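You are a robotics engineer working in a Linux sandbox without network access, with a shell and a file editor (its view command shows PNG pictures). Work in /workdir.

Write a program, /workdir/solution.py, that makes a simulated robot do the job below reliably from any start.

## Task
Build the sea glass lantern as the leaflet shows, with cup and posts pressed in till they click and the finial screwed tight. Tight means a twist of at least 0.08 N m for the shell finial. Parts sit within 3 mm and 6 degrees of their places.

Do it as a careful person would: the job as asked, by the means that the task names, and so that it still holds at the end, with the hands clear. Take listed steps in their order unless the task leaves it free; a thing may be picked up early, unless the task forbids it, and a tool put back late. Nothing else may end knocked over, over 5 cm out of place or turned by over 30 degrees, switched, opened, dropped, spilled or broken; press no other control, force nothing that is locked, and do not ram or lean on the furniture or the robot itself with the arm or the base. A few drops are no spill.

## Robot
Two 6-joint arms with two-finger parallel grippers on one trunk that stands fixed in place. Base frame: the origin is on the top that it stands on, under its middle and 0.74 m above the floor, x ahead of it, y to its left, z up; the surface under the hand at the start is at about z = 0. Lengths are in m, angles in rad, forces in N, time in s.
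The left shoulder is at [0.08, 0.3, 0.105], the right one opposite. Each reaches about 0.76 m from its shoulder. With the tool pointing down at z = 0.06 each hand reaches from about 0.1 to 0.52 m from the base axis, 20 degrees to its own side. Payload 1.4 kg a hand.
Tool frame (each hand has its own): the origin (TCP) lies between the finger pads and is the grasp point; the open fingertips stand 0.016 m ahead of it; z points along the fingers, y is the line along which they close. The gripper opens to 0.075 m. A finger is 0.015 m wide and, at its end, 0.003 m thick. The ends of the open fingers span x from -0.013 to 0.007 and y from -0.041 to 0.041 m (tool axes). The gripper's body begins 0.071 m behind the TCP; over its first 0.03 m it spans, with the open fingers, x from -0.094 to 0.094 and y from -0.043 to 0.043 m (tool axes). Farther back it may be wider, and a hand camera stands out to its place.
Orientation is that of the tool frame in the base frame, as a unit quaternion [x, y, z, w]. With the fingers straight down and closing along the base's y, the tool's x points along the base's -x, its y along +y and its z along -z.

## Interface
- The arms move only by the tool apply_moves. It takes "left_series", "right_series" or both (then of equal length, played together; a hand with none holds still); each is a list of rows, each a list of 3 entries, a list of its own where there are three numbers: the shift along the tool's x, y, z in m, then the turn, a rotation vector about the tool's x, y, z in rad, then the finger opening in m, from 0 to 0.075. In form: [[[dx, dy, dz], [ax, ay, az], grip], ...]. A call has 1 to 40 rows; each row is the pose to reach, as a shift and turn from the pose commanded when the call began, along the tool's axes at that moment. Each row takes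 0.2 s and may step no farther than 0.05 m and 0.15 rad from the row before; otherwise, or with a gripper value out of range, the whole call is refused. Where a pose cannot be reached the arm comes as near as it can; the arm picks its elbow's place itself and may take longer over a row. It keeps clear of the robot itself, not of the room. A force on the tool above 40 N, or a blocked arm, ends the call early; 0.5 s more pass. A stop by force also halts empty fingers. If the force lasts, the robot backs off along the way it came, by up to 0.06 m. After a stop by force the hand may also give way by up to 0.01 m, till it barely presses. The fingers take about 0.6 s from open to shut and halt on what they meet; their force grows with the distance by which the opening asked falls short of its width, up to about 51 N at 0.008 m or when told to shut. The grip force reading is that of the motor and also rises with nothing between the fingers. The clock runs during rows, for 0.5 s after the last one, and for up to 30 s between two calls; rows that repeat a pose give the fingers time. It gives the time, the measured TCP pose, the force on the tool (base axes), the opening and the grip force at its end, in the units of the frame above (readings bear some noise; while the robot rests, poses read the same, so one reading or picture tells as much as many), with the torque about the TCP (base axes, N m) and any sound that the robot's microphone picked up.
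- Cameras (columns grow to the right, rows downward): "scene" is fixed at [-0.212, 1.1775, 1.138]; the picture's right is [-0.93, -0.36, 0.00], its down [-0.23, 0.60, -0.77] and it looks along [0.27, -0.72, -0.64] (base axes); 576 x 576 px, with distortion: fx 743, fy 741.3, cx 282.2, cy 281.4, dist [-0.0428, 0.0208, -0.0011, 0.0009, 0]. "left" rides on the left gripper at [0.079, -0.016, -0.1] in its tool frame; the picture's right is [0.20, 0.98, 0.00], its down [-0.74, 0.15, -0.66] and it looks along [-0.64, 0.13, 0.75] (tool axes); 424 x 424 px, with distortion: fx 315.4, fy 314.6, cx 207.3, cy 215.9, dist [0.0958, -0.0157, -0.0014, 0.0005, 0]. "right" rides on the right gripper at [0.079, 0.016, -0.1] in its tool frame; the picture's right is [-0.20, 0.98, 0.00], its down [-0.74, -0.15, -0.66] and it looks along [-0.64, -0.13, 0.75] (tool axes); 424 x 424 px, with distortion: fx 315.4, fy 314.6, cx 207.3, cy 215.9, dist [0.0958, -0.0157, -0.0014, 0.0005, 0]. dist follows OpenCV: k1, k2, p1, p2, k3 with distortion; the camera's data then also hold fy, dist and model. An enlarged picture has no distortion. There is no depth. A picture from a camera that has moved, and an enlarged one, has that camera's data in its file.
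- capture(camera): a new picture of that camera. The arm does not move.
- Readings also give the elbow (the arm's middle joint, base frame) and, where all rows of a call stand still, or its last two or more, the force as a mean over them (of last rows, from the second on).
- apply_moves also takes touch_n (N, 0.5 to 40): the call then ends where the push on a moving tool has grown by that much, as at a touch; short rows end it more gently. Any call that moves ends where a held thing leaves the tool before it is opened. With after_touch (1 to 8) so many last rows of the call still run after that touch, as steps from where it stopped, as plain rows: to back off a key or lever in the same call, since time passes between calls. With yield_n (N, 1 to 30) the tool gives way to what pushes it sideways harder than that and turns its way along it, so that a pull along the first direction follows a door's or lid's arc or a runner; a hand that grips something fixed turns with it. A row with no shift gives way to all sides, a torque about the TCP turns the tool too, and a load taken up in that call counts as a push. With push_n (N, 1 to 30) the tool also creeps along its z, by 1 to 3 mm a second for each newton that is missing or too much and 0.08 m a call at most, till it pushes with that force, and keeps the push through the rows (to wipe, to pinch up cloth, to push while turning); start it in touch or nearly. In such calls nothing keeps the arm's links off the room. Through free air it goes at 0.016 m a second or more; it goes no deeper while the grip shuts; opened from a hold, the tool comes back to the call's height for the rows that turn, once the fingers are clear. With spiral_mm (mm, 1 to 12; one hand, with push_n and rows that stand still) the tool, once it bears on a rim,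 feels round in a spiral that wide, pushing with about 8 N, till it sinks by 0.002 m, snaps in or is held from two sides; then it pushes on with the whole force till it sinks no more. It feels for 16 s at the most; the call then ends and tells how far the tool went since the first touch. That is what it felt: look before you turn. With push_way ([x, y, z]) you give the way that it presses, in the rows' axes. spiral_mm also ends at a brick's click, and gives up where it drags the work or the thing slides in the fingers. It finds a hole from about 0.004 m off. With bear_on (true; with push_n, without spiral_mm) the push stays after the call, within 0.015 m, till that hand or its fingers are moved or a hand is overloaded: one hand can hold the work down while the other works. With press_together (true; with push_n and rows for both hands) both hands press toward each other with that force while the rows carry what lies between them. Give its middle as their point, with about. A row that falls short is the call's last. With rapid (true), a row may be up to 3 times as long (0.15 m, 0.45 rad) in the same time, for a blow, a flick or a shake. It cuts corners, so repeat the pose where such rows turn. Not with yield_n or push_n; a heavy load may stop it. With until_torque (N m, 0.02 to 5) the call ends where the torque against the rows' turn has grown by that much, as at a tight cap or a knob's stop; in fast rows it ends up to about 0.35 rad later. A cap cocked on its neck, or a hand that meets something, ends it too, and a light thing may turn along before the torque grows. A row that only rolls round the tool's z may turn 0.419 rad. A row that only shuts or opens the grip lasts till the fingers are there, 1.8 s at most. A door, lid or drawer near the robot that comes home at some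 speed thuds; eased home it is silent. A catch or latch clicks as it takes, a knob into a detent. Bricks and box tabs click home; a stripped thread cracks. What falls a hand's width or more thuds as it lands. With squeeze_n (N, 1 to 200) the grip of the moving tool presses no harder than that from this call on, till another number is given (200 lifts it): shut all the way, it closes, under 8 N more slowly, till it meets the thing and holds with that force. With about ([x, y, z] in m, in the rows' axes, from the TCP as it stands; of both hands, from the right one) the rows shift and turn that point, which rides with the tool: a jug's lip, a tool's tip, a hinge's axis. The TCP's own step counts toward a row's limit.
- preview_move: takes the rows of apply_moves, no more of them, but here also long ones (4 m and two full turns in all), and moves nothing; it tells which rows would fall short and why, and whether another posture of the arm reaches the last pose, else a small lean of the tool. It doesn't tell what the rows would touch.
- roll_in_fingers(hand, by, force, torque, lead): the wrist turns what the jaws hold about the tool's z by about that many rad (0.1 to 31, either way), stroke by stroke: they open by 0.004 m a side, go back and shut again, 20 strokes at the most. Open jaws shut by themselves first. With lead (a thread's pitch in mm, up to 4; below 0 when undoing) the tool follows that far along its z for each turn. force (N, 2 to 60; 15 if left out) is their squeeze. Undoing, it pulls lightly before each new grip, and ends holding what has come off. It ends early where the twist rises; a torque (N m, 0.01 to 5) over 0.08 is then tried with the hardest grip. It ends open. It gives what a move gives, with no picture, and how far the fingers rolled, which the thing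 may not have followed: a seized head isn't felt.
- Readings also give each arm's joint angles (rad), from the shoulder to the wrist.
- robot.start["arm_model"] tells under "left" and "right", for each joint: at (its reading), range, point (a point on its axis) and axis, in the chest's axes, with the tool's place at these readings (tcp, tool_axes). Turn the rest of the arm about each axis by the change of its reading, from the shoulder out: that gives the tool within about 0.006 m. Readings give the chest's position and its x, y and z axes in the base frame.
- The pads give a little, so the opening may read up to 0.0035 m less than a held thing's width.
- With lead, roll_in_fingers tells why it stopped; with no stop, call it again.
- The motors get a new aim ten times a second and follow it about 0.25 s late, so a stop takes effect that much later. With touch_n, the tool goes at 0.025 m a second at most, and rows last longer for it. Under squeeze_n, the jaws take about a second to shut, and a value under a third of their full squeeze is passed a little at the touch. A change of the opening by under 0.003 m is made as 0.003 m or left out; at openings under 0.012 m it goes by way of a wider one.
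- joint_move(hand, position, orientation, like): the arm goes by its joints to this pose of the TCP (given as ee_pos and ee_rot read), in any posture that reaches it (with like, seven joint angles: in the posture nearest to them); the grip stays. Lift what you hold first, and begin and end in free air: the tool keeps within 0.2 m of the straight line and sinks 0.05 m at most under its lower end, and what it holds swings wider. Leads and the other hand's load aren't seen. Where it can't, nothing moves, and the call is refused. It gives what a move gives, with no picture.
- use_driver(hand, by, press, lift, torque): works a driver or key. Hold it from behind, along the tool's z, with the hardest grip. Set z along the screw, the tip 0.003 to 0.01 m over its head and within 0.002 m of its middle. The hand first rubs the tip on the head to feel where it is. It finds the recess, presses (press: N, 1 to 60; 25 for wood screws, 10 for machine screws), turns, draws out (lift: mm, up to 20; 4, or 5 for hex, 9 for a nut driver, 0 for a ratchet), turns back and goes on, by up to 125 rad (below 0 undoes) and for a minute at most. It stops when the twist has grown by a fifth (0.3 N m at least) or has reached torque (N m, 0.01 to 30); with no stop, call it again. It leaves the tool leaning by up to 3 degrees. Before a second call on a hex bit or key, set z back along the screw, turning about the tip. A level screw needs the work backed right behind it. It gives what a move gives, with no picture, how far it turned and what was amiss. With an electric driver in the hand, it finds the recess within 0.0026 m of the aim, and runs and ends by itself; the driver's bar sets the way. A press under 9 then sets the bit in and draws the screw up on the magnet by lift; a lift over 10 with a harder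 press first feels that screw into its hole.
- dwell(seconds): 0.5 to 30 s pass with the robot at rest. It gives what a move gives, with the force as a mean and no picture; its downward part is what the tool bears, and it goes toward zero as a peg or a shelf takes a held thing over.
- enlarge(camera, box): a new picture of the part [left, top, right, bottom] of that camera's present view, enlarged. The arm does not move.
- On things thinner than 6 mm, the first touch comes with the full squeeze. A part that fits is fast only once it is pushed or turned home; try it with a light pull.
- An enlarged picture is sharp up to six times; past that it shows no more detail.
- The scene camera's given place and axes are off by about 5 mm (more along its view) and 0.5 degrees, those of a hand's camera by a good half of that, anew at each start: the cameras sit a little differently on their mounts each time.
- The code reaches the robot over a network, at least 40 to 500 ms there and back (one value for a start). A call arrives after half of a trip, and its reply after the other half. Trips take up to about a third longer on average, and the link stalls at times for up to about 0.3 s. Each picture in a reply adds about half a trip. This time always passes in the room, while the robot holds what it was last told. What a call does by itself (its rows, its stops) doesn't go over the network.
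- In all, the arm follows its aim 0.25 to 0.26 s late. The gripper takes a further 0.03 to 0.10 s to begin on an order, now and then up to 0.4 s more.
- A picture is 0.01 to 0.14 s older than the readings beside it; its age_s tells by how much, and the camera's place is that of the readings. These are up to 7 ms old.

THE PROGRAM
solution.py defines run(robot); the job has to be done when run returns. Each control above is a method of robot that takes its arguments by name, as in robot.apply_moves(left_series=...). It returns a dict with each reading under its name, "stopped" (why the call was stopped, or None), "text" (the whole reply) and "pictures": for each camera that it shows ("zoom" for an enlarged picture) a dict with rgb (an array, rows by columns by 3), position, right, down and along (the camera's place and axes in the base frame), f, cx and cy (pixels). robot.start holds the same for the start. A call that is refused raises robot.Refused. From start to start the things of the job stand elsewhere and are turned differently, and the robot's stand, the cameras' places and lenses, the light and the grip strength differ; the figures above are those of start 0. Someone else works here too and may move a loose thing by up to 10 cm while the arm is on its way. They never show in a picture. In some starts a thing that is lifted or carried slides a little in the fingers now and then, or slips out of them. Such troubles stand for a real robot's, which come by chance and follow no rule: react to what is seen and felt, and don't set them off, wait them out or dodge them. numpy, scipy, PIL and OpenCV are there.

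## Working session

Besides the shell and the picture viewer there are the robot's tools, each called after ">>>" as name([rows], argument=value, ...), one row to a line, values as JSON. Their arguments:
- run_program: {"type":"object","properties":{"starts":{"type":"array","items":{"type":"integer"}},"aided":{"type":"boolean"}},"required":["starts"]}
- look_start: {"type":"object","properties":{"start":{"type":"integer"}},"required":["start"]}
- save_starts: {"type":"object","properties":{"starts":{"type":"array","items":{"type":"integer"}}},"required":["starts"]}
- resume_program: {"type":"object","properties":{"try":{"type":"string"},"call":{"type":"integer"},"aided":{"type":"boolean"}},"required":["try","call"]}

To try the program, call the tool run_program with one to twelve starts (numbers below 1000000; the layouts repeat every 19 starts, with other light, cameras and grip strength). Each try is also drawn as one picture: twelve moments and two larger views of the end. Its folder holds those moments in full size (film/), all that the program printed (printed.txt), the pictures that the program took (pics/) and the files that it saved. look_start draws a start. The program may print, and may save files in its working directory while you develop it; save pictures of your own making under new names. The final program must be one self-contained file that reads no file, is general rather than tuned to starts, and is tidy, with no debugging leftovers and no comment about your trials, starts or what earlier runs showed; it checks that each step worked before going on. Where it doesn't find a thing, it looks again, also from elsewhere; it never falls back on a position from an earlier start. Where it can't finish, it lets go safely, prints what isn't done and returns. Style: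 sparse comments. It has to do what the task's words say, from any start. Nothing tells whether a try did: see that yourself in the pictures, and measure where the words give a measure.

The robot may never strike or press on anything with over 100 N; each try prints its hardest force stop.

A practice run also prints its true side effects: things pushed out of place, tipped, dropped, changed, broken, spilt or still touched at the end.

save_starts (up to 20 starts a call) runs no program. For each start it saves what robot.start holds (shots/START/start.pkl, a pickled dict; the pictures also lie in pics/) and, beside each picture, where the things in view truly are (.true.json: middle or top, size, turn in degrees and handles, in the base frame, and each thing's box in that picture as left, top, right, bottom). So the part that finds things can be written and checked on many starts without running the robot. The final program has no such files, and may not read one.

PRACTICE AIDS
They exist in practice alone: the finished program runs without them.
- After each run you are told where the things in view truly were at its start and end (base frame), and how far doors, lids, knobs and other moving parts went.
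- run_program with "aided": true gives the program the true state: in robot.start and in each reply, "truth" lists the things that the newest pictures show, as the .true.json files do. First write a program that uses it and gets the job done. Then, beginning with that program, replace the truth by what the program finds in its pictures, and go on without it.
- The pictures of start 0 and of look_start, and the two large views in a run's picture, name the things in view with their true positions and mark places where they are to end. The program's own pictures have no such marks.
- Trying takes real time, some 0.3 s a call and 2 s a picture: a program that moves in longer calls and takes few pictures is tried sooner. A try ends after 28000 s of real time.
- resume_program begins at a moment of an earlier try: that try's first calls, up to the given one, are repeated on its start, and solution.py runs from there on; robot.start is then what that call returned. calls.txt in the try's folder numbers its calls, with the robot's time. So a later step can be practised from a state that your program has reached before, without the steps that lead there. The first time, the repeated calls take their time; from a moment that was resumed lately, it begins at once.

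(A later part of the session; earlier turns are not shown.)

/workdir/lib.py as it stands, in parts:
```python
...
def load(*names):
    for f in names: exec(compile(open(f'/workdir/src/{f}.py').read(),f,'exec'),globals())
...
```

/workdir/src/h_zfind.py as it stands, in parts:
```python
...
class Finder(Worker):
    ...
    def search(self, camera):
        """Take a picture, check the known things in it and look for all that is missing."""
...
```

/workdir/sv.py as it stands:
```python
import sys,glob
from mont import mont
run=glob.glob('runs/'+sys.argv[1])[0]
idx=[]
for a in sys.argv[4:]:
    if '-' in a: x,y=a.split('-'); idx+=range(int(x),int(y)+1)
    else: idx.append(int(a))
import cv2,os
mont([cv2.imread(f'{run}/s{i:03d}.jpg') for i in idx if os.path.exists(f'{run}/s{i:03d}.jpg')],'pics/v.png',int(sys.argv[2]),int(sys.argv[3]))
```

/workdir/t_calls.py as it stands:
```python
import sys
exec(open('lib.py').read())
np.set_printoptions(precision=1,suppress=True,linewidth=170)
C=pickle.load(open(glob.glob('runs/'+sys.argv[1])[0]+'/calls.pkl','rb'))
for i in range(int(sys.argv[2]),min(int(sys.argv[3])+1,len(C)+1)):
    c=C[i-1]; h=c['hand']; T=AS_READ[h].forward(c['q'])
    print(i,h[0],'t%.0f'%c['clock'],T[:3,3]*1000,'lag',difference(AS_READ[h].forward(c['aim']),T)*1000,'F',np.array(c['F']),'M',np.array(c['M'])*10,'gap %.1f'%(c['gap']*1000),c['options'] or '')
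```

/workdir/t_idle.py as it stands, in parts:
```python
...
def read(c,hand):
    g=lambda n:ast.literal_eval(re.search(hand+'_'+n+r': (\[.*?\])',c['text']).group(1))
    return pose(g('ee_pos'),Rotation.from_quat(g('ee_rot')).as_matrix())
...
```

```bash
cd /workdir && cat src/e_plan.py; cat src/y_trace.py
```

```text
# ---------------------------------------------------------------- keeping clear

FAR = 0.05
JOINT_COST = np.array([1.5, 1.5, 1.2, 0.8, 0.7, 0.5])


class Failed(Exception):
    """A step could not be done."""


class NoWay(Failed):
    """An arm cannot get where it should."""


class NotFound(Failed):
    """A thing was looked for in vain."""


class Astray(Failed):
    """A thing is not where it was thought to be."""

    def __init__(self, body):
        super().__init__(f'the {body} was not where it should be')
        self.body = body


def other(hand):
    return HANDS[hand == 'left']


def home(hand):
    return AS_READ[hand].solve(pose(FOOT[hand] + (0.2, 0, 0.27), down_tool(0, 0.75)))


def line(A, B, count):
    step = difference(B, A)
    return np.array([nudged(A, step * share) for share in np.linspace(0, 1, count)])


def joint_line(a, b, gap=0.05):
    return np.linspace(a, b, int(np.abs((b - a) * JOINT_COST).max() / gap) + 2)


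class Room:
    """All that one hand, with what it holds, has to keep clear of."""

    def __init__(self, world, hand, gap=None, skip=(), balls=None):
        self.arm, self.wall = world.arm(hand), world.wall
        self.gap = world.gap[hand] if gap is None else gap
        # What has not been found yet may be anywhere.
        self.floor = max([-0.003] + [world.height(body) for body in world.missing() + world.unchecked() if body.kind != 'leaflet'])
        self.front = FRONT_WALL if world.all('leaflet')[0].anchor is not None else FRONT_WALL - 0.23
        held = [body for body in world.children(hand) if body not in skip]
        self.load = np.vstack([np.zeros((0, 3))] + [apply(world.local(body), body.shape.skin[:120]) for body in held])
        self.things = [(body.shape, inverse(world.pose(body))) for body in world.things()
                       if body not in skip and body.parent != hand]
        balls = world.balls(other(hand)) if balls is None else balls
        self.balls = np.vstack([POLE, np.reshape(balls, (-1, 4)) + (0, 0, 0, 0.012), np.r_[FOOT[other(hand)] + SHOULDER[2] * UP, 0.067]])
        self.guard = np.vstack([guard_balls(hand, self.gap) + (0, 0, 0, 0.005), np.c_[self.load, np.full(len(self.load), 0.015)]])
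        self.tree = cKDTree(self.balls[:, :3])

    def clearance(self, q):
        """For each posture, the least distance to anything, up to FAR."""
        q = np.reshape(q, (-1, 6))
        points, radii = arm_balls(self.arm, q, self.gap)
        points = np.concatenate([points[:, UPPER_ARM_BALLS - 2:], apply(self.arm.forward(q), self.load)], 1)
        radii = np.r_[(radii + np.clip(0.25 * (radii - 0.012), 0, 0.008))[UPPER_ARM_BALLS - 2:], np.zeros(len(self.load))]
        gaps = np.minimum(np.minimum(points[..., 2] - self.floor, self.front - points[..., 0]), points[..., 1] - self.wall)
        for shape, back in self.things:
            near = np.linalg.norm(points - apply(inverse(back), shape.middle), axis=-1) < shape.radius + radii + FAR
            if near.any():
                gaps[near] = np.minimum(gaps[near], shape.distance(apply(back, points[near])))
        distances, nearest = self.tree.query(points, 4, distance_upper_bound=0.15)
        gaps = np.minimum(gaps, (distances - np.r_[self.balls[:, 3], 0][nearest]).min(-1)) - radii
        return np.minimum(np.minimum(gaps.min(1), guard_distance(self.arm.hand, q - self.arm.offsets, self.guard)), FAR)

    def path(self, start, goal, margin=0.02):
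        """Corners of a free way through joint space."""
        ends = np.minimum(self.clearance([start, goal]) - 0.003, margin)

        def free(a, b):
            qs = joint_line(a, b)
            need = np.full(len(qs), margin)
            for end, least in zip((start, goal), ends):
                need = np.minimum(need, least + 0.06 * np.abs((qs - end) * JOINT_COST).max(1))
            return all((self.clearance(qs[k::3]) >= need[k::3]).all() for k in range(min(3, len(qs))))

        random = np.random.default_rng(1)
        nodes, verdicts = np.array([start, goal]), {}
        for scatter in (0, 0.001, 0.15, 0.3, 0.5, 0.8):
            if scatter:
                extra = start + (goal - start) * random.choice([0, 0.5, 1], (60, 1)) + random.normal(0, scatter, (60, 6)) / JOINT_COST
                extra[:, 1] -= scatter * random.uniform(0, 2, 60)
                if scatter < 0.1:
                    extra = np.array([start + (goal - start) * share - (0, rise, 0, 0, 0, 0) for share in (0, 0.5, 1) for rise in (0.1, 0.2, 0.35, 0.6)])
                extra = np.clip(extra, self.arm.low + 0.1, self.arm.high - 0.1)
                extra = extra[self.arm.reach(self.arm.forward(extra))[1] > 0]
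                nodes = np.vstack([nodes, extra[self.clearance(extra) > margin + 0.005][:25]])
            costs = np.linalg.norm((nodes[:, None] - nodes) * JOINT_COST, axis=2) + 0.15
            for _ in range(40):
                for (i, j), verdict in verdicts.items():
                    costs[i, j] = costs[j, i] = costs[i, j] if verdict else 0
                before = dijkstra(costs, indices=1, return_predecessors=True)[1]
                if before[0] < 0:
                    break
                way = [0]
                while way[-1] != 1:
                    way.append(before[way[-1]])
                for step in zip(way, way[1:]):
                    if step not in verdicts:
                        verdicts[step] = free(*nodes[list(step)])
                    if not verdicts[step]:
                        break
                else:
                    return nodes[way]
        if margin > 0.012:
            return self.path(start, goal, 0.012)
        raise NoWay(f'the {self.arm.hand} arm found no free way')


# ---------------------------------------------------------------- where to look from

def looking_along(direction, roll):
    z = unit(direction)
    x = unit(np.cross((0.01, 1.0, 0.02), z))
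    return np.stack([x, np.cross(z, x), z], -1) @ axis_turn(2, roll)


def vantages(world, hand, target, distances, heights, random, count=4000):
    """Postures and camera places from which the target shows in the part of the picture that the fingers leave free."""
    azimuth, height = random.uniform(-math.pi, math.pi, count), random.uniform(*heights, count) * DEGREE
    away = np.c_[np.cos(azimuth) * np.cos(height), np.sin(azimuth) * np.cos(height), np.sin(height)]
    ray = np.c_[random.uniform(-0.2, 0.2, count), random.uniform(-0.42, -0.25, count), np.ones(count)]
    R = looking_along(-away, random.uniform(-math.pi, math.pi, count)) @ np.swapaxes(looking_along(ray, 0.0), 1, 2)
    eyes = target + away * random.uniform(*distances, (count, 1))
    q, room = world.arm(hand).reach(pose(eyes, R) @ inverse(world.local(world.cameras[hand])))
    return q[room > 0.06], eyes[room > 0.06]


# ---------------------------------------------------------------- grasps

STANDOFF = 0.065
Grasp = collections.namedtuple('Grasp', 'hand tool skew goal postures')


def pinch(heading, tilt, point, tips=None):
    """A tool pose at a point; with tips, at the height where the fingers' lowest corner lies at that level."""
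    z = point[2] if tips is None else tips + 0.016 * math.cos(tilt) + 0.007 * abs(math.sin(tilt))
    return pose((point[0], point[1], z), down_tool(heading, tilt))


def crosswise(height, depths, headings, cost=0.0):
    """Grasps across a thing's axis from these sides, with the fingertips that far past it."""
    return [(pinch(h, t, (0, 0, height)) @ flat_pose(0, 0, depth - 0.016, flip), cost + 0.5 * abs(t - 1.0) + 60 * (depths[0] - depth))
            for h in headings for t in np.arange(20, 161, 5) * DEGREE for depth in depths for flip in (0, math.pi)]


def grasps_of(kind):
    """Tool poses in the thing's frame, each with what it costs."""
    sides, around = np.arange(4) * math.pi / 2, np.arange(24) * math.pi / 12
    tilts = np.arange(0, 46, 5) * DEGREE
    either_way = np.r_[tilts, -tilts[2:7:2]]
    if kind == 'post':
        return ([(pinch(h, t, (0, 0, z)), t + 8 * abs(z - 0.097)) for h in sides for t in tilts for z in (0.097, 0.085)]
                + crosswise(0.095, (0.006, 0.003), sides, 2.0))
    if kind == 'pane':
        return [(pinch(h, t, (0.03 * max(t - 0.45, 0) * math.cos(h), 0, z)), 0.5 * t + 8 * abs(z - 0.08)) for h in sides[::2]
                for t in tilts + 0.1 for z in (0.087, 0.08, 0.073) if t < 0.7 + 20 * (z - 0.073)]
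    if kind == 'frame':
        return [(flat_pose(0, 0, 0, side) @ pinch(h, t, (0, 0.0501), 0.001), max(t, -3 * t)) for side in sides for h in sides[::2] for t in either_way]
    if kind == 'base':
        return [(flat_pose(0, 0, 0, side) @ pinch(h, 0, (x - 0.003 * math.cos(h), 0.0643), 0.019), 0) for side in sides for h in sides[::2] for x in (-PITCH, PITCH)]
    if kind == 'roof':
        return [(pinch(h, t, (-0.01 * math.sin(t) * math.cos(h), -0.01 * math.sin(t) * math.sin(h)), 0.032), max(t, -3 * t))
                for h in sides for t in either_way]
    if kind == 'finial':
        return crosswise(0.017, (0.008, 0.004), around) + crosswise(0.023, (0.008,), around, 0.2) + crosswise(0.008, (0.008,), around, 0.5)
    tips = {'cup': 0.005, 'candle': 0.019}[kind]
    upright = [(pinch(h, t, (-0.007 * math.sin(t) * math.cos(h), -0.007 * math.sin(t) * math.sin(h)), tips), max(t, -3 * t))
               for h in around for t in either_way]
    return upright + (crosswise(0.035, (0.011,), around, 2.0) if kind == 'candle' else crosswise(0.013, (0.004,), around, 2.0))


# Width between the fingers, opening on the way, squeeze, the lift that frees it, and the height over its seat where it enters.
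Handling = collections.namedtuple('Handling', 'width opening squeeze lift entry')
HANDLING = {'base': Handling(0.0115, 0.026, 200, 0.0, 0.0), 'cup': Handling(0.047, 0.072, 40, 0.03, 0.007),
            'candle': Handling(0.04, 0.068, 18, 0.03, 0.013), 'post': Handling(0.02, 0.036, 200, 0.032, 0.014),
            'pane': Handling(0.003, 0.02, 200, 0.03, 0.11), 'frame': Handling(0.022, 0.042, 200, 0.03, 0.01),
            'roof': Handling(0.034, 0.058, 200, 0.03, 0.008), 'finial': Handling(0.028, 0.042, 25, 0.03, 0.008)}
GRASPS = {kind: [np.array(column) for column in zip(*grasps_of(kind))] for kind in HANDLING}
HOVER = 0.018
# These parts are pressed in by aiming this far below their seats.
CLICKING, PRESS_DEPTH = ('cup', 'post'), 0.03


def backed_off(T, by=STANDOFF):
    return T @ pose((0, 0, -by))


def variants(shape, T):
    """The poses in which a shape looks the same as in T."""
    return T[..., None, :, :] @ pose(R=axis_turn(2, np.arange(0, 2 * math.pi - 0.01, shape.period or math.pi / 12)))


def stations(T, rise):
    """Tool poses at a grasp or release: backed off, there, and lifted."""
    return np.stack([backed_off(T), T, shifted(T, rise * UP)], -3)


def comfort(q, room):
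    """The cost of postures: near limits, or with a wrist that is turned far."""
    wrist = 0.2 * q[..., 1, 4] ** 4 + 0.05 * q[..., 1, 5] ** 2
    stretch = 0.4 * np.maximum(q[..., 1, 1] - 0.6, 0)
    return np.where(room.min(-1) > 0, 3 * np.maximum(0.12 - room.min(-1), 0) + wrist + stretch, np.inf)


def rated(arm, tools, handling, rise):
    """Postures for the stations of tool poses, and their cost; it has no end where the hand would meet the table."""
    corners = np.array([(0.0, handling.opening / 2, 0.016), (-0.094, 0.043, -0.06), (0.1, 0.02, -0.09)])
    above = apply(tools, np.vstack([corners, corners * (1, -1, 1)]))[..., 2].min(-1) > 0.001
    # High up, the wrist turns freely only with the camera under the hand.
    above &= (tools[..., 2, 0] < 0.1) | (tools[..., 2, 3] < 0.1)
    q, cost = np.zeros(above.shape + (3, 6)), np.full(above.shape, np.inf)
    q[above], room = arm.reach(stations(tools[above], rise))
    cost[above] = comfort(q[above], room)
    return q, cost


def ease(world, kind, start, goals):
    """For each row of goals, the least cost of taking a thing from start to one of them, judged by reach alone."""
    handling, (tools, costs) = HANDLING[kind], GRASPS[kind]
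    least = np.full(goals.shape[:-3], np.inf)
    for arm in map(world.arm, HANDS):
        cost = costs + rated(arm, start @ tools, handling, handling.lift)[1]
        good = np.argsort(cost)[:min(32, np.isfinite(cost).sum())]
        if len(good):
            cost = cost[good] + rated(arm, goals[..., None, :, :] @ tools[good], handling, handling.entry + HOVER)[1]
            least = np.minimum(least, cost.min((-1, -2)))
    return least


def skewed(shape, T, by):
    """The pose T, turned about the upright through the shape's middle."""
    middle = apply(T, shape.middle)
    return pose(middle, axis_turn(2, by)) @ shifted(T, -middle)


def plan_grasp(world, body, goals, start=None, hover=None, spare=0.0, skew=0.0):
    """The best way to take the body from where it is and to leave it at one of the goals, or None."""
    held = body.parent in HANDS and start is None
    start = world.pose(body) if start is None else start
    handling = HANDLING[body.kind]
    tools, costs = (inverse(world.local(body))[None], 0) if held else GRASPS[body.kind]
    options, found = [], {}
    for hand in [body.parent] if held else HANDS:
        arm = world.arm(hand)
        picks, cost = rated(arm, skewed(body.shape, start, skew) @ tools, handling, handling.lift)
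        cost = np.zeros(1) if held else costs + cost
        for tried in body.grasps:
            cost += 0.3 * (hand == tried.hand) * (np.linalg.norm(tools[:, :3, :3] - tried.tool[:3, :3], axis=(1, 2)) < 0.5)
        good = np.flatnonzero(np.isfinite(cost))
        if not held:
            good = good[guard_distance(hand, picks[good, 1] - arm.offsets, guard_balls(hand, handling.opening)) > 0]
        places, more = rated(arm, goals @ tools[good, None], handling, handling.entry + HOVER if hover is None else hover)
        cost = cost[good, None] + more
        if body.kind in CLICKING:
            pressed = arm.solve(shifted(goals @ tools[good, None], -PRESS_DEPTH * UP)) - arm.offsets
            cost += 3 * (guard_distance(hand, pressed.reshape(-1, 6), guard_balls(hand, handling.width)) < 0).reshape(cost.shape)
        options += [(cost[i, j], hand, good[i], j, picks[good[i]], places[i, j]) for i, j in np.argwhere(np.isfinite(cost))]
    rooms = {hand: Room(world, hand, handling.opening, [body], ()) for hand in HANDS}

    def tightness(key, hand, q, spare=0.0):
        if key not in found:
            clear = rooms[hand].clearance(np.vstack([np.linspace(q[0], q[1], 4), q[2]])).min() - spare
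            found[key] = np.inf if clear < (0.0015 if body.kind != 'base' else -0.009) else 60 * max(0.006 - clear, 0)
        return found[key]

    best, best_cost = None, np.inf
    for cost, hand, i, j, pick, place in sorted(options, key=lambda option: option[0]):
        if cost >= best_cost or len(found) > 600:
            break
        cost += 0 if held else tightness((hand, i), hand, pick)
        cost += tightness((hand, i, j), hand, place, spare) if cost < best_cost else 0
        if cost < best_cost:
            best, best_cost = Grasp(hand, tools[i], skew, j, place if held else pick), cost
    return best


import pickle, time
LOG = open('log.txt', 'w', buffering=1)
PICS = []
T0 = time.time()
np.set_printoptions(precision=2, suppress=True, linewidth=200)


def note(*words):
    print('%4d' % (time.time() - T0), *words, file=LOG)


CALLS = []


def trace_call(rig, hand, cut, options):
    r = rig.reply
    CALLS.append(dict(hand=hand, aim=rig.aim[hand], q=rig.world.q[hand], F=r[hand + '_force'], M=r[hand + '_ft_torque'], gap=r[hand + '_finger_gap'],
                      text=r['text'], clock=r['clock'], truth=r.get('truth'), options=options))
    odd = [l for l in r['text'].split('\n') if l and not l.startswith(('left_', 'right_', 'clock', 'chest', 'truth', 'Moved', 'Done', 'left joints', 'right joints'))]
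    if cut or any(w in r['text'] for w in ('click', 'thud', 'crack', 'sound', 'heard')):
        note('   call', len(CALLS), hand, 'CUT' if cut else '', cut, ' / '.join(odd)[:300])


def trace_picture(rig, picture, data):
    picture.number = len(PICS)
    PICS.append(None)


def sketch(world, picture, bodies=None, text=''):
    im = picture.rgb[..., ::-1].copy()
    bodies = world.things() if bodies is None else bodies
    for x in Sight(world, picture, bodies, 5).pixels if bodies else ():
        cv2.circle(im, (int(round(x[0] * 16)), int(round(x[1] * 16))), 10, (0, 0, 255), -1, cv2.LINE_AA, 4)
    cv2.putText(im, '%d %s %s' % (picture.number, picture.camera[0], text), (3, 14), 0, 0.5, (0, 255, 255), 1)
    cv2.imwrite('s%03d.jpg' % picture.number, im, [cv2.IMWRITE_JPEG_QUALITY, 88])


def save_calls():
    pickle.dump(CALLS, open('calls.pkl', 'wb'))


KIND = {'lantern base': 'base', 'corner post': 'post', 'sea glass pane': 'pane', 'top frame': 'frame', 'lantern roof': 'roof', 'candle cup': 'cup',
        'votive candle': 'candle', 'shell finial': 'finial', 'post block': 'post block', 'pane block': 'pane block'}


class Counted:
    def __init__(self, robot):
        self.robot, self.start, self.Refused, self.calls, self.truth = robot, robot.start, robot.Refused, 0, None

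    def __getattr__(self, name):
        def call(**kw):
            self.calls += 1
            r = getattr(self.robot, name)(**kw)
            self.truth = r.get('truth') or self.truth
            return r
        return call


def trace_truth(worker, body):
    truth = getattr(worker.rig.robot, 'truth', None)
    if truth:
        p = worker.world.pose(body)[:3, 3]
        t = min((t for t in truth if KIND.get(t['name']) == body.kind), key=lambda t: np.linalg.norm(t['centre'][:2] - p[:2]), default=None)
        note('   truth', t and (t['centre'], t['foot_top_z'], t['yaw'], t['tilt']), 'mine', p * 1000)


class Saver(pickle.Pickler):
    def persistent_id(self, thing):
        if isinstance(thing, type) and globals().get(thing.__name__) is thing:
            return 'class', thing.__name__
        if isinstance(thing, Shape):
            return 'shape', next(k for k, s in SHAPES.items() if s is thing)
        if isinstance(thing, Counted):
            return 'robot', ''


def restore(path, robot):
    class Loader(pickle.Unpickler):
        def persistent_load(self, key):
            return {'class': globals(), 'shape': SHAPES, 'robot': {'': robot}}[key[0]][key[1]]
    worker, calls, pictures = Loader(open(path, 'rb')).load()
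    if robot:
        robot.calls = calls
    return worker


def checkpoint(worker, name):
    Saver(open(f'ck_{name}.pkl', 'wb')).dump((worker, worker.rig.robot.calls, len(PICS)))
    note('CHECKPOINT', name, 'call', worker.rig.robot.calls)
```

```bash
cd /workdir && python3 - <<'E'
exec(open('lib.py').read())
C=pickle.load(open('runs/034_start81/calls.pkl','rb'))
idx=[i for i,c in enumerate(C) if c['hand']=='right' and abs(c['gap']-0.0022)<0.001 and abs(C[i-1]['gap']-0.0022)>0.003]
print(idx)
E
python3 t_calls.py 034_start81 224 236;python3 t_calls.py 034_start81 244 256; python3 sv.py 034_start81 4 400 147 148 155 156 157 158 159 160
```

```text
[220, 223, 242, 246, 271, 274, 295, 298, 300]
224 r t717 [ 257.7 -107.3  231. ] lag [ 1.6  1.1  2.   0.5 -4.  -2.4] F [ 0.2 -2.5 -3.6] M [0.5 0.1 0.9] gap 2.2 
225 r t721 [ 260.6 -108.8  218.7] lag [  2.3  -1.5   1.3   4.8 -13.4   1.4] F [1.4 1.7 2.1] M [-0.1  0.8 -0.1] gap 2.2 
226 r t722 [ 260.7 -109.4  216.3] lag [ 0.5  0.6  1.3 16.3 -8.5  3.3] F [1.6 2.1 3. ] M [-0.4  0.5 -0.1] gap 2.2 
227 r t725 [ 260.5 -108.7  215. ] lag [  0.8   0.6   0.6  15.9  -5.6 -10.5] F [1.5 2.5 2. ] M [-0.3  0.3  0.5] gap 2.2 
228 r t727 [ 260.4 -109.1  211.1] lag [  2.4  -0.3  -0.3   6.1 -13.3 -12.1] F [0.4 1.9 2. ] M [-0.4  0.1  0.2] gap 2.2 
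229 r t728 [ 260.3 -107.8  204.5] lag [  0.6   0.6   0.6   3.8 -17.9   6.2] F [2.3 1.4 2.7] M [-0.2  0.7 -0.1] gap 2.2 
230 r t730 [ 259.4 -106.8  200.5] lag [  0.6   0.    0.5  11.6 -16.2  -5.8] F [1.8 1.6 2.1] M [-0.3  0.5  0.2] gap 2.2 
231 r t732 [ 259.7 -109.1  195. ] lag [ 1.   0.8  0.8 13.  -2.5 -8.7] F [0.8 2.2 0.9] M [-0.8  0.2 -0.4] gap 2.2 
232 r t733 [ 260.5 -109.2  191. ] lag [ 2.9  0.8 -3.5 -4.7  2.  -7.8] F [-0.6  0.5  0.5] M [-0.2  0.4  0.2] gap 2.2 
233 r t736 [ 258.7 -107.1  168.4] lag [-0.4  1.8  1.  14.1 -4.7 10.8] F [2.9 1.6 1.9] M [-0.3  0.3 -0.2] gap 2.2 
234 r t738 [ 260.2 -108.6  146.9] lag [ 0.7  0.8  0.3  8.9 -5.2  2.8] F [2.  1.9 1.7] M [-0.9 -0.2 -0.1] gap 2.2 
235 r t740 [ 259.  -107.1  125.4] lag [ 0.4  1.4 -0.1 10.3 -9.3 -3.4] F [1.4 0.8 0.7] M [-0.1  0.8 -0.2] gap 2.2 
236 r t743 [ 259.  -107.4  103.5] lag [ 1.4  0.7 -2.8  6.2  6.7 -5.6] F [0.4 0.7 3.1] M [-1.3  1.5  0. ] gap 2.2 
244 r t763 [ 395.5 -283.9  110.2] lag [  2.7   1.1   9.    4.4 -19.9   1. ] F [-1.1 -1.3 -2.6] M [-0.3 -0.9 -0.1] gap 2.2 
245 r t766 [233.4 -17.6 231.2] lag [ 0.8  2.3  2.2 -0.3 -9.5 -5.7] F [-0.6 -4.1 -4.7] M [ 0.6 -0.1  0.6] gap 2.2 
246 l t772 [249.  108.  242.8] lag [ 0.3 -1.7 -1.1 -7.8 15.5 -5. ] F [-0.1  0.8  1.4] M [ 0.4  0.1 -0.3] gap 36.4 
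247 r t773 [236.8 -16.9 228.7] lag [  2.8  -0.3   1.1   3.2 -18.5  -2.1] F [0.3 1.3 2.4] M [-0.4  0.3 -0.5] gap 2.2 
248 r t775 [235.9 -17.5 228.1] lag [  4.9  -0.1  -1.4   0.3 -23.3  -7.7] F [-0.4  2.9  3.7] M [-0.5  0.8  0.2] gap 2.2 
249 r t779 [233.1 -16.9 233.1] lag [-1.1  2.5  1.3  7.2  4.3  0.3] F [-1.2 -5.  -7. ] M [ 0.3 -0.2  0.2] gap 2.2 
250 r t781 [234.5 -17.2 229.2] lag [ 1.  -0.5  1.8 19.6 -4.5 -4.6] F [-0.4  0.3 -0.3] M [-0.4 -0.3  0.4] gap 2.2 
251 r t782 [234.9 -18.7 224.7] lag [ 0.8 -0.3  2.4 14.9 -4.8  4.8] F [-1.2  0.3 -0.2] M [-0.4 -0.4 -0.8] gap 2.2 
252 r t784 [232.5 -16.8 219.3] lag [-1.   0.7  3.4 14.1 -6.1 11. ] F [1.8 3.6 3.4] M [-0.5  0.8 -0.3] gap 2.2 
253 r t785 [234.  -18.2 216.9] lag [ 1.3 -0.3  1.8  8.8 -3.  -1.7] F [ 0.3  0.4 -0.7] M [-0.1 -0.1  0.3] gap 2.2 
254 r t787 [234.2 -17.8 210.3] lag [  2.6  -0.7   2.    9.4 -10.  -12.3] F [0.5 3.3 2.6] M [-0.4  0.4  0.2] gap 2.2 
255 r t789 [232.5 -16.2 186.9] lag [  0.2   0.7   2.7  12.7 -13.8   0.2] F [2.4 2.4 1.7] M [-0.4  0.6  0.4] gap 2.2 
256 r t792 [234.2 -16.7 164.6] lag [  2.   -1.    3.1  10.8 -12.6   0.7] F [1.2 3.  1.6] M [-0.1  0.2 -0.1] gap 2.2 
```

View /workdir/pics/v.png

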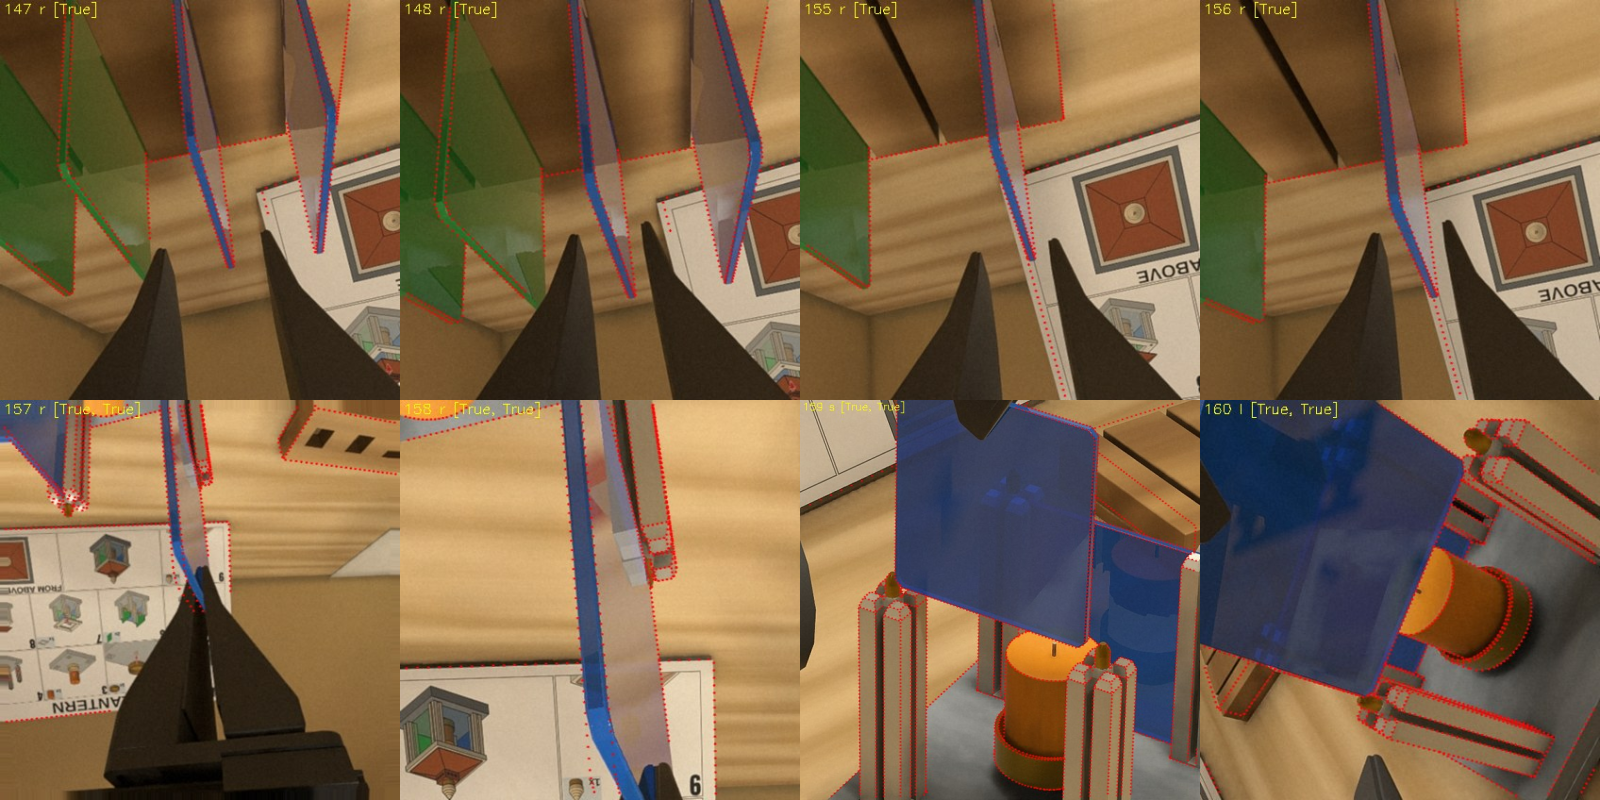

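```bash
cd /workdir && cat > t_slide.py <<'E'
import glob,re,sys,numpy as np
entry={'cup':7,'candle':13,'post':14,'pane':110,'frame':10,'roof':8}
n={}
for f in sorted(glob.glob('runs/0*/log.txt')):
    if int(f[5:8])<int(sys.argv[1]): continue
    L=open(f).read().split('\n'); kind=None
    for i,l in enumerate(L):
        m=re.search(r'take (\w+) ',l)
        if m: kind=m.group(1)
        if '   hover' in l and kind in entry:
            S=[]
            for k in L[i+1:i+30]:
                if 'aimed' in k or 'TROUBLE' in k: break
                m=re.search(r'sight (\w+) \[.*?\] \[(.*?)\]',k)
                if m: S.append((m.group(1),[float(x) for x in m.group(2).split()]))
            n[kind]=n.get(kind,0)+1
            if S:
                z0=S[0][1][2]-entry[kind]-18; z1=S[-1][1][2]-entry[kind]-4
                ang=max(np.abs(s[1][3:5]).max() for s in S); xy=max(np.abs(s[1][:2]).max() for s in S)
                if z0<-4 or z1<-4 or ang>70 or xy>9: print(f[5:-8],l[:5],kind,'z0 %.1f z1 %.1f ang %.0f xy %.1f'%(z0,z1,ang,xy))
print(n)
E
python3 t_slide.py 22; grep -n "RACKS\s*=" -A3 src/*.py | cut -c1-260; grep -n "def pane_block\|pane block\|post block" src/b_shape.py
```

```text
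022_start39  141  candle z0 -9.9 z1 -0.9 ang 16 xy 2.5
022_start39  207  post z0 3.6 z1 -4.0 ang 10 xy 0.9
022_start44  160  cup z0 -4.7 z1 -3.3 ang 14 xy 0.5
022_start45  110  cup z0 -4.7 z1 -2.4 ang 13 xy 3.2
024_start12  208  candle z0 -5.3 z1 -0.9 ang 28 xy 1.0
024_start12  376  post z0 -2.9 z1 0.1 ang 63 xy 10.2
024_start12  616  pane z0 -1.6 z1 -5.2 ang 15 xy 5.4
024_start12  699  frame z0 -0.8 z1 -4.9 ang 27 xy 1.1
024_start12  735  roof z0 -3.9 z1 -4.2 ang 17 xy 5.2
024_start46  135  cup z0 -4.2 z1 -0.7 ang 16 xy 1.5
024_start46  649  pane z0 -4.1 z1 -3.6 ang 16 xy 3.2
024_start48  754  pane z0 -5.8 z1 -5.1 ang 40 xy 2.0
024_start48  891  roof z0 -8.8 z1 -4.6 ang 60 xy 9.1
024_start51  693  roof z0 -10.0 z1 -5.9 ang 12 xy 4.4
024_start52  723  roof z0 -4.4 z1 2.3 ang 22 xy 3.4
024_start53  529  pane z0 -0.9 z1 -6.1 ang 14 xy 3.9
024_start53  594  pane z0 -2.0 z1 -4.8 ang 22 xy 6.3
024_start53  694  roof z0 -5.0 z1 -3.6 ang 30 xy 8.4
024_start54  138  cup z0 -5.2 z1 -1.9 ang 10 xy 0.9
024_start55  261  candle z0 -4.3 z1 -1.8 ang 9 xy 1.0
024_start56  506  pane z0 0.3 z1 -5.7 ang 13 xy 2.1
024_start56  635  pane z0 -3.4 z1 -9.3 ang 69 xy 2.9
024_start56  712  frame z0 -5.7 z1 1.6 ang 42 xy 1.5
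028_start46  147  cup z0 -7.2 z1 -0.9 ang 19 xy 2.1
028_start46  193  candle z0 3.1 z1 -4.3 ang 18 xy 4.3
028_start46  596  pane z0 -4.1 z1 0.7 ang 11 xy 3.0
028_start48  190  cup z0 -5.7 z1 -2.8 ang 3 xy 2.5
028_start48  718  pane z0 -2.1 z1 -7.8 ang 18 xy 7.0
028_start52  787  frame z0 1.4 z1 -4.2 ang 6 xy 1.7
028_start56  527  pane z0 0.2 z1 -11.4 ang 33 xy 6.0
028_start57  186  cup z0 -5.4 z1 -2.4 ang 19 xy 1.6
028_start58  151  cup z0 -4.9 z1 -1.7 ang 61 xy 1.6
028_start58  633  pane z0 -5.1 z1 -0.1 ang 54 xy 3.0
028_start59  577  pane z0 -5.3 z1 -1.7 ang 24 xy 3.1
028_start59  732  frame z0 1.8 z1 -4.4 ang 5 xy 2.6
028_start6  238  cup z0 -6.3 z1 -0.3 ang 22 xy 1.5
028_start6  614  pane z0 -1.6 z1 -6.7 ang 30 xy 2.5
028_start6  894  roof z0 -8.4 z1 0.2 ang 39 xy 4.2
028_start60  869  roof z0 -6.9 z1 -1.4 ang 29 xy 4.7
028_start61  946  frame z0 -0.6 z1 -5.1 ang 8 xy 1.9
028_start61  994  roof z0 -4.9 z1 -0.1 ang 22 xy 3.2
028_start62  783  pane z0 -1.2 z1 -4.1 ang 31 xy 5.3
029_start59  438  pane z0 -7.2 z1 -5.4 ang 15 xy 3.4
029_start59  508  pane z0 -5.6 z1 -1.0 ang 64 xy 4.2
029_start59  578  pane z0 -6.0 z1 -0.5 ang 9 xy 1.4
029_start59  795  roof z0 -7.6 z1 -3.5 ang 36 xy 4.6
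029_start62  407  cup z0 -4.8 z1 -2.4 ang 22 xy 3.4
029_start63  234  cup z0 -6.1 z1 0.4 ang 24 xy 3.0
029_start63  843  roof z0 -5.3 z1 -0.2 ang 19 xy 2.1
029_start64  195  cup z0 -5.7 z1 -1.1 ang 11 xy 1.9
029_start64  244  candle z0 -4.4 z1 0.1 ang 34 xy 0.9
029_start64  827  roof z0 -4.5 z1 -1.6 ang 27 xy 6.9
029_start65  118  cup z0 -6.1 z1 -0.1 ang 20 xy 2.2
029_start65  167  candle z0 3.0 z1 -4.6 ang 24 xy 2.8
029_start65  204  post z0 -8.0 z1 -0.4 ang 46 xy 0.9
029_start65  758  roof z0 -10.0 z1 -0.9 ang 13 xy 4.5
029_start66  839  roof z0 -5.5 z1 0.9 ang 31 xy 6.9
029_start67  240  candle z0 -4.9 z1 -2.7 ang 6 xy 1.3
029_start67  618  pane z0 -4.7 z1 1.7 ang 66 xy 2.6
029_start67  827  roof z0 -4.5 z1 -1.9 ang 26 xy 5.7
029_start68  107  cup z0 0.3 z1 -4.6 ang 10 xy 2.1
029_start68  344  post z0 3.5 z1 -4.8 ang 15 xy 1.6
029_start69  250  candle z0 -4.1 z1 -1.6 ang 33 xy 1.9
029_start69  727  pane z0 -6.5 z1 -0.4 ang 28 xy 2.2
029_start69  812  pane z0 -1.6 z1 -8.3 ang 120 xy 8.7
029_start69  897  frame z0 -4.4 z1 0.4 ang 29 xy 2.6
029_start69  957  roof z0 -5.4 z1 -3.9 ang 24 xy 4.7
029_start71  800  pane z0 -6.2 z1 -2.6 ang 20 xy 2.2
029_start71  867  pane z0 -6.4 z1 -1.8 ang 11 xy 2.6
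029_start71 1002  frame z0 -14.7 z1 -3.3 ang 43 xy 4.1
029_start72  149  cup z0 3.1 z1 -6.5 ang 7 xy 1.4
029_start72  785  roof z0 -6.6 z1 -2.3 ang 23 xy 5.2
031_start57  191  cup z0 -4.7 z1 -1.6 ang 18 xy 3.0
031_start58  249  cup z0 -4.6 z1 -1.2 ang 46 xy 2.8
031_start58  282  candle z0 -4.5 z1 -0.3 ang 23 xy 2.5
031_start60  181  cup z0 -7.2 z1 -0.3 ang 36 xy 7.4
031_start63  221  cup z0 -7.5 z1 -0.7 ang 20 xy 1.9
032_start73  100  cup z0 -4.2 z1 -1.1 ang 11 xy 1.0
032_start73  277  post z0 1.4 z1 -4.6 ang 9 xy 1.4
032_start73  318  pane z0 -6.1 z1 -3.4 ang 37 xy 1.8
032_start73  538  roof z0 -4.6 z1 -3.4 ang 21 xy 4.9
032_start74  324  post z0 -4.3 z1 -0.3 ang 45 xy 1.0
032_start74  460  pane z0 -6.5 z1 -3.8 ang 36 xy 3.5
032_start75  380  post z0 1.3 z1 -4.6 ang 7 xy 2.4
032_start75  633  frame z0 -5.5 z1 -2.2 ang 11 xy 1.4
032_start75  685  roof z0 -4.6 z1 -4.3 ang 15 xy 4.9
032_start76  130  cup z0 -5.0 z1 -2.1 ang 18 xy 2.2
032_start76  610  roof z0 -4.7 z1 -0.9 ang 27 xy 4.1
032_start77  257  post z0 2.5 z1 -6.1 ang 16 xy 1.6
032_start77  372  pane z0 -4.9 z1 -0.8 ang 25 xy 3.3
032_start77  431  pane z0 -5.6 z1 -0.0 ang 25 xy 3.8
032_start77  623  pane z0 -6.5 z1 -2.2 ang 32 xy 3.2
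032_start77  794  frame z0 -11.1 z1 -13.4 ang 35 xy 2.3
032_start77  844  roof z0 -7.9 z1 -1.8 ang 38 xy 5.8
032_start81  497  pane z0 -5.1 z1 0.2 ang 31 xy 0.7
032_start81  552  pane z0 -5.4 z1 0.1 ang 97 xy 9.2
032_start81  737  roof z0 -5.4 z1 0.5 ang 16 xy 4.8
032_start82  120  cup z0 -5.4 z1 -0.9 ang 20 xy 2.0
032_start82  585  roof z0 -7.2 z1 -1.6 ang 27 xy 3.2
032_start83  124  cup z0 -5.0 z1 -2.6 ang 7 xy 1.4
032_start83  170  candle z0 -7.2 z1 -0.5 ang 39 xy 3.4
032_start83  446  pane z0 -4.0 z1 1.1 ang 16 xy 1.2
032_start83  625  frame z0 -1.4 z1 -4.2 ang 8 xy 2.7
032_start84  577  roof z0 -4.5 z1 -2.0 ang 27 xy 5.2
033_start73  288  candle z0 -9.0 z1 -1.4 ang 28 xy 4.7
033_start73  333  post z0 -0.0 z1 -4.0 ang 13 xy 3.9
033_start73  616  pane z0 -4.5 z1 -9.8 ang 36 xy 5.5
033_start75  418  candle z0 -4.1 z1 -1.4 ang 6 xy 1.2
033_start75  810  pane z0 0.3 z1 -4.1 ang 11 xy 0.8
033_start77  286  candle z0 -4.6 z1 -2.6 ang 26 xy 4.9
033_start78  729  pane z0 -4.4 z1 -0.6 ang 16 xy 2.0
033_start78  886  frame z0 -1.1 z1 -4.5 ang 11 xy 4.3
033_start79 1123  roof z0 -4.8 z1 -0.9 ang 29 xy 5.8
033_start80 1406  roof z0 -4.5 z1 -2.7 ang 28 xy 5.8
033_start83 1162  frame z0 -2.9 z1 -4.2 ang 7 xy 2.5
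034_start77  379  post z0 1.8 z1 -5.0 ang 20 xy 2.7
034_start77  431  post z0 -4.2 z1 -1.8 ang 30 xy 5.9
034_start77  831  roof z0 -4.9 z1 -3.7 ang 24 xy 4.3
034_start81  724  pane z0 -8.2 z1 -8.0 ang 26 xy 5.4
034_start81 1077  roof z0 -4.6 z1 -3.7 ang 34 xy 5.6
{'cup': 86, 'candle': 84, 'post': 263, 'pane': 267, 'frame': 64, 'roof': 72}
src/b_shape.py:219:RACKS = {'post block': ('post', [flat_pose(x, 0, 0.008) for x in (-0.075, -0.025, 0.025, 0.075)]),
src/b_shape.py-220-         'pane block': ('pane', [flat_pose(x, 0, 0.008, math.pi / 2) for x in (-0.06, -0.02, 0.02, 0.06)])}
217:          'post block': block_shape(0.1, 0.03, 0.028), 'pane block': block_shape(0.085, 0.052, 0.026)}
218:KIT = ('leaflet', 'base', 'roof', 'pane block', 'post block', 'frame', 'candle', 'cup', 'finial')
219:RACKS = {'post block': ('post', [flat_pose(x, 0, 0.008) for x in (-0.075, -0.025, 0.025, 0.075)]),
220:         'pane block': ('pane', [flat_pose(x, 0, 0.008, math.pi / 2) for x in (-0.06, -0.02, 0.02, 0.06)])}
```

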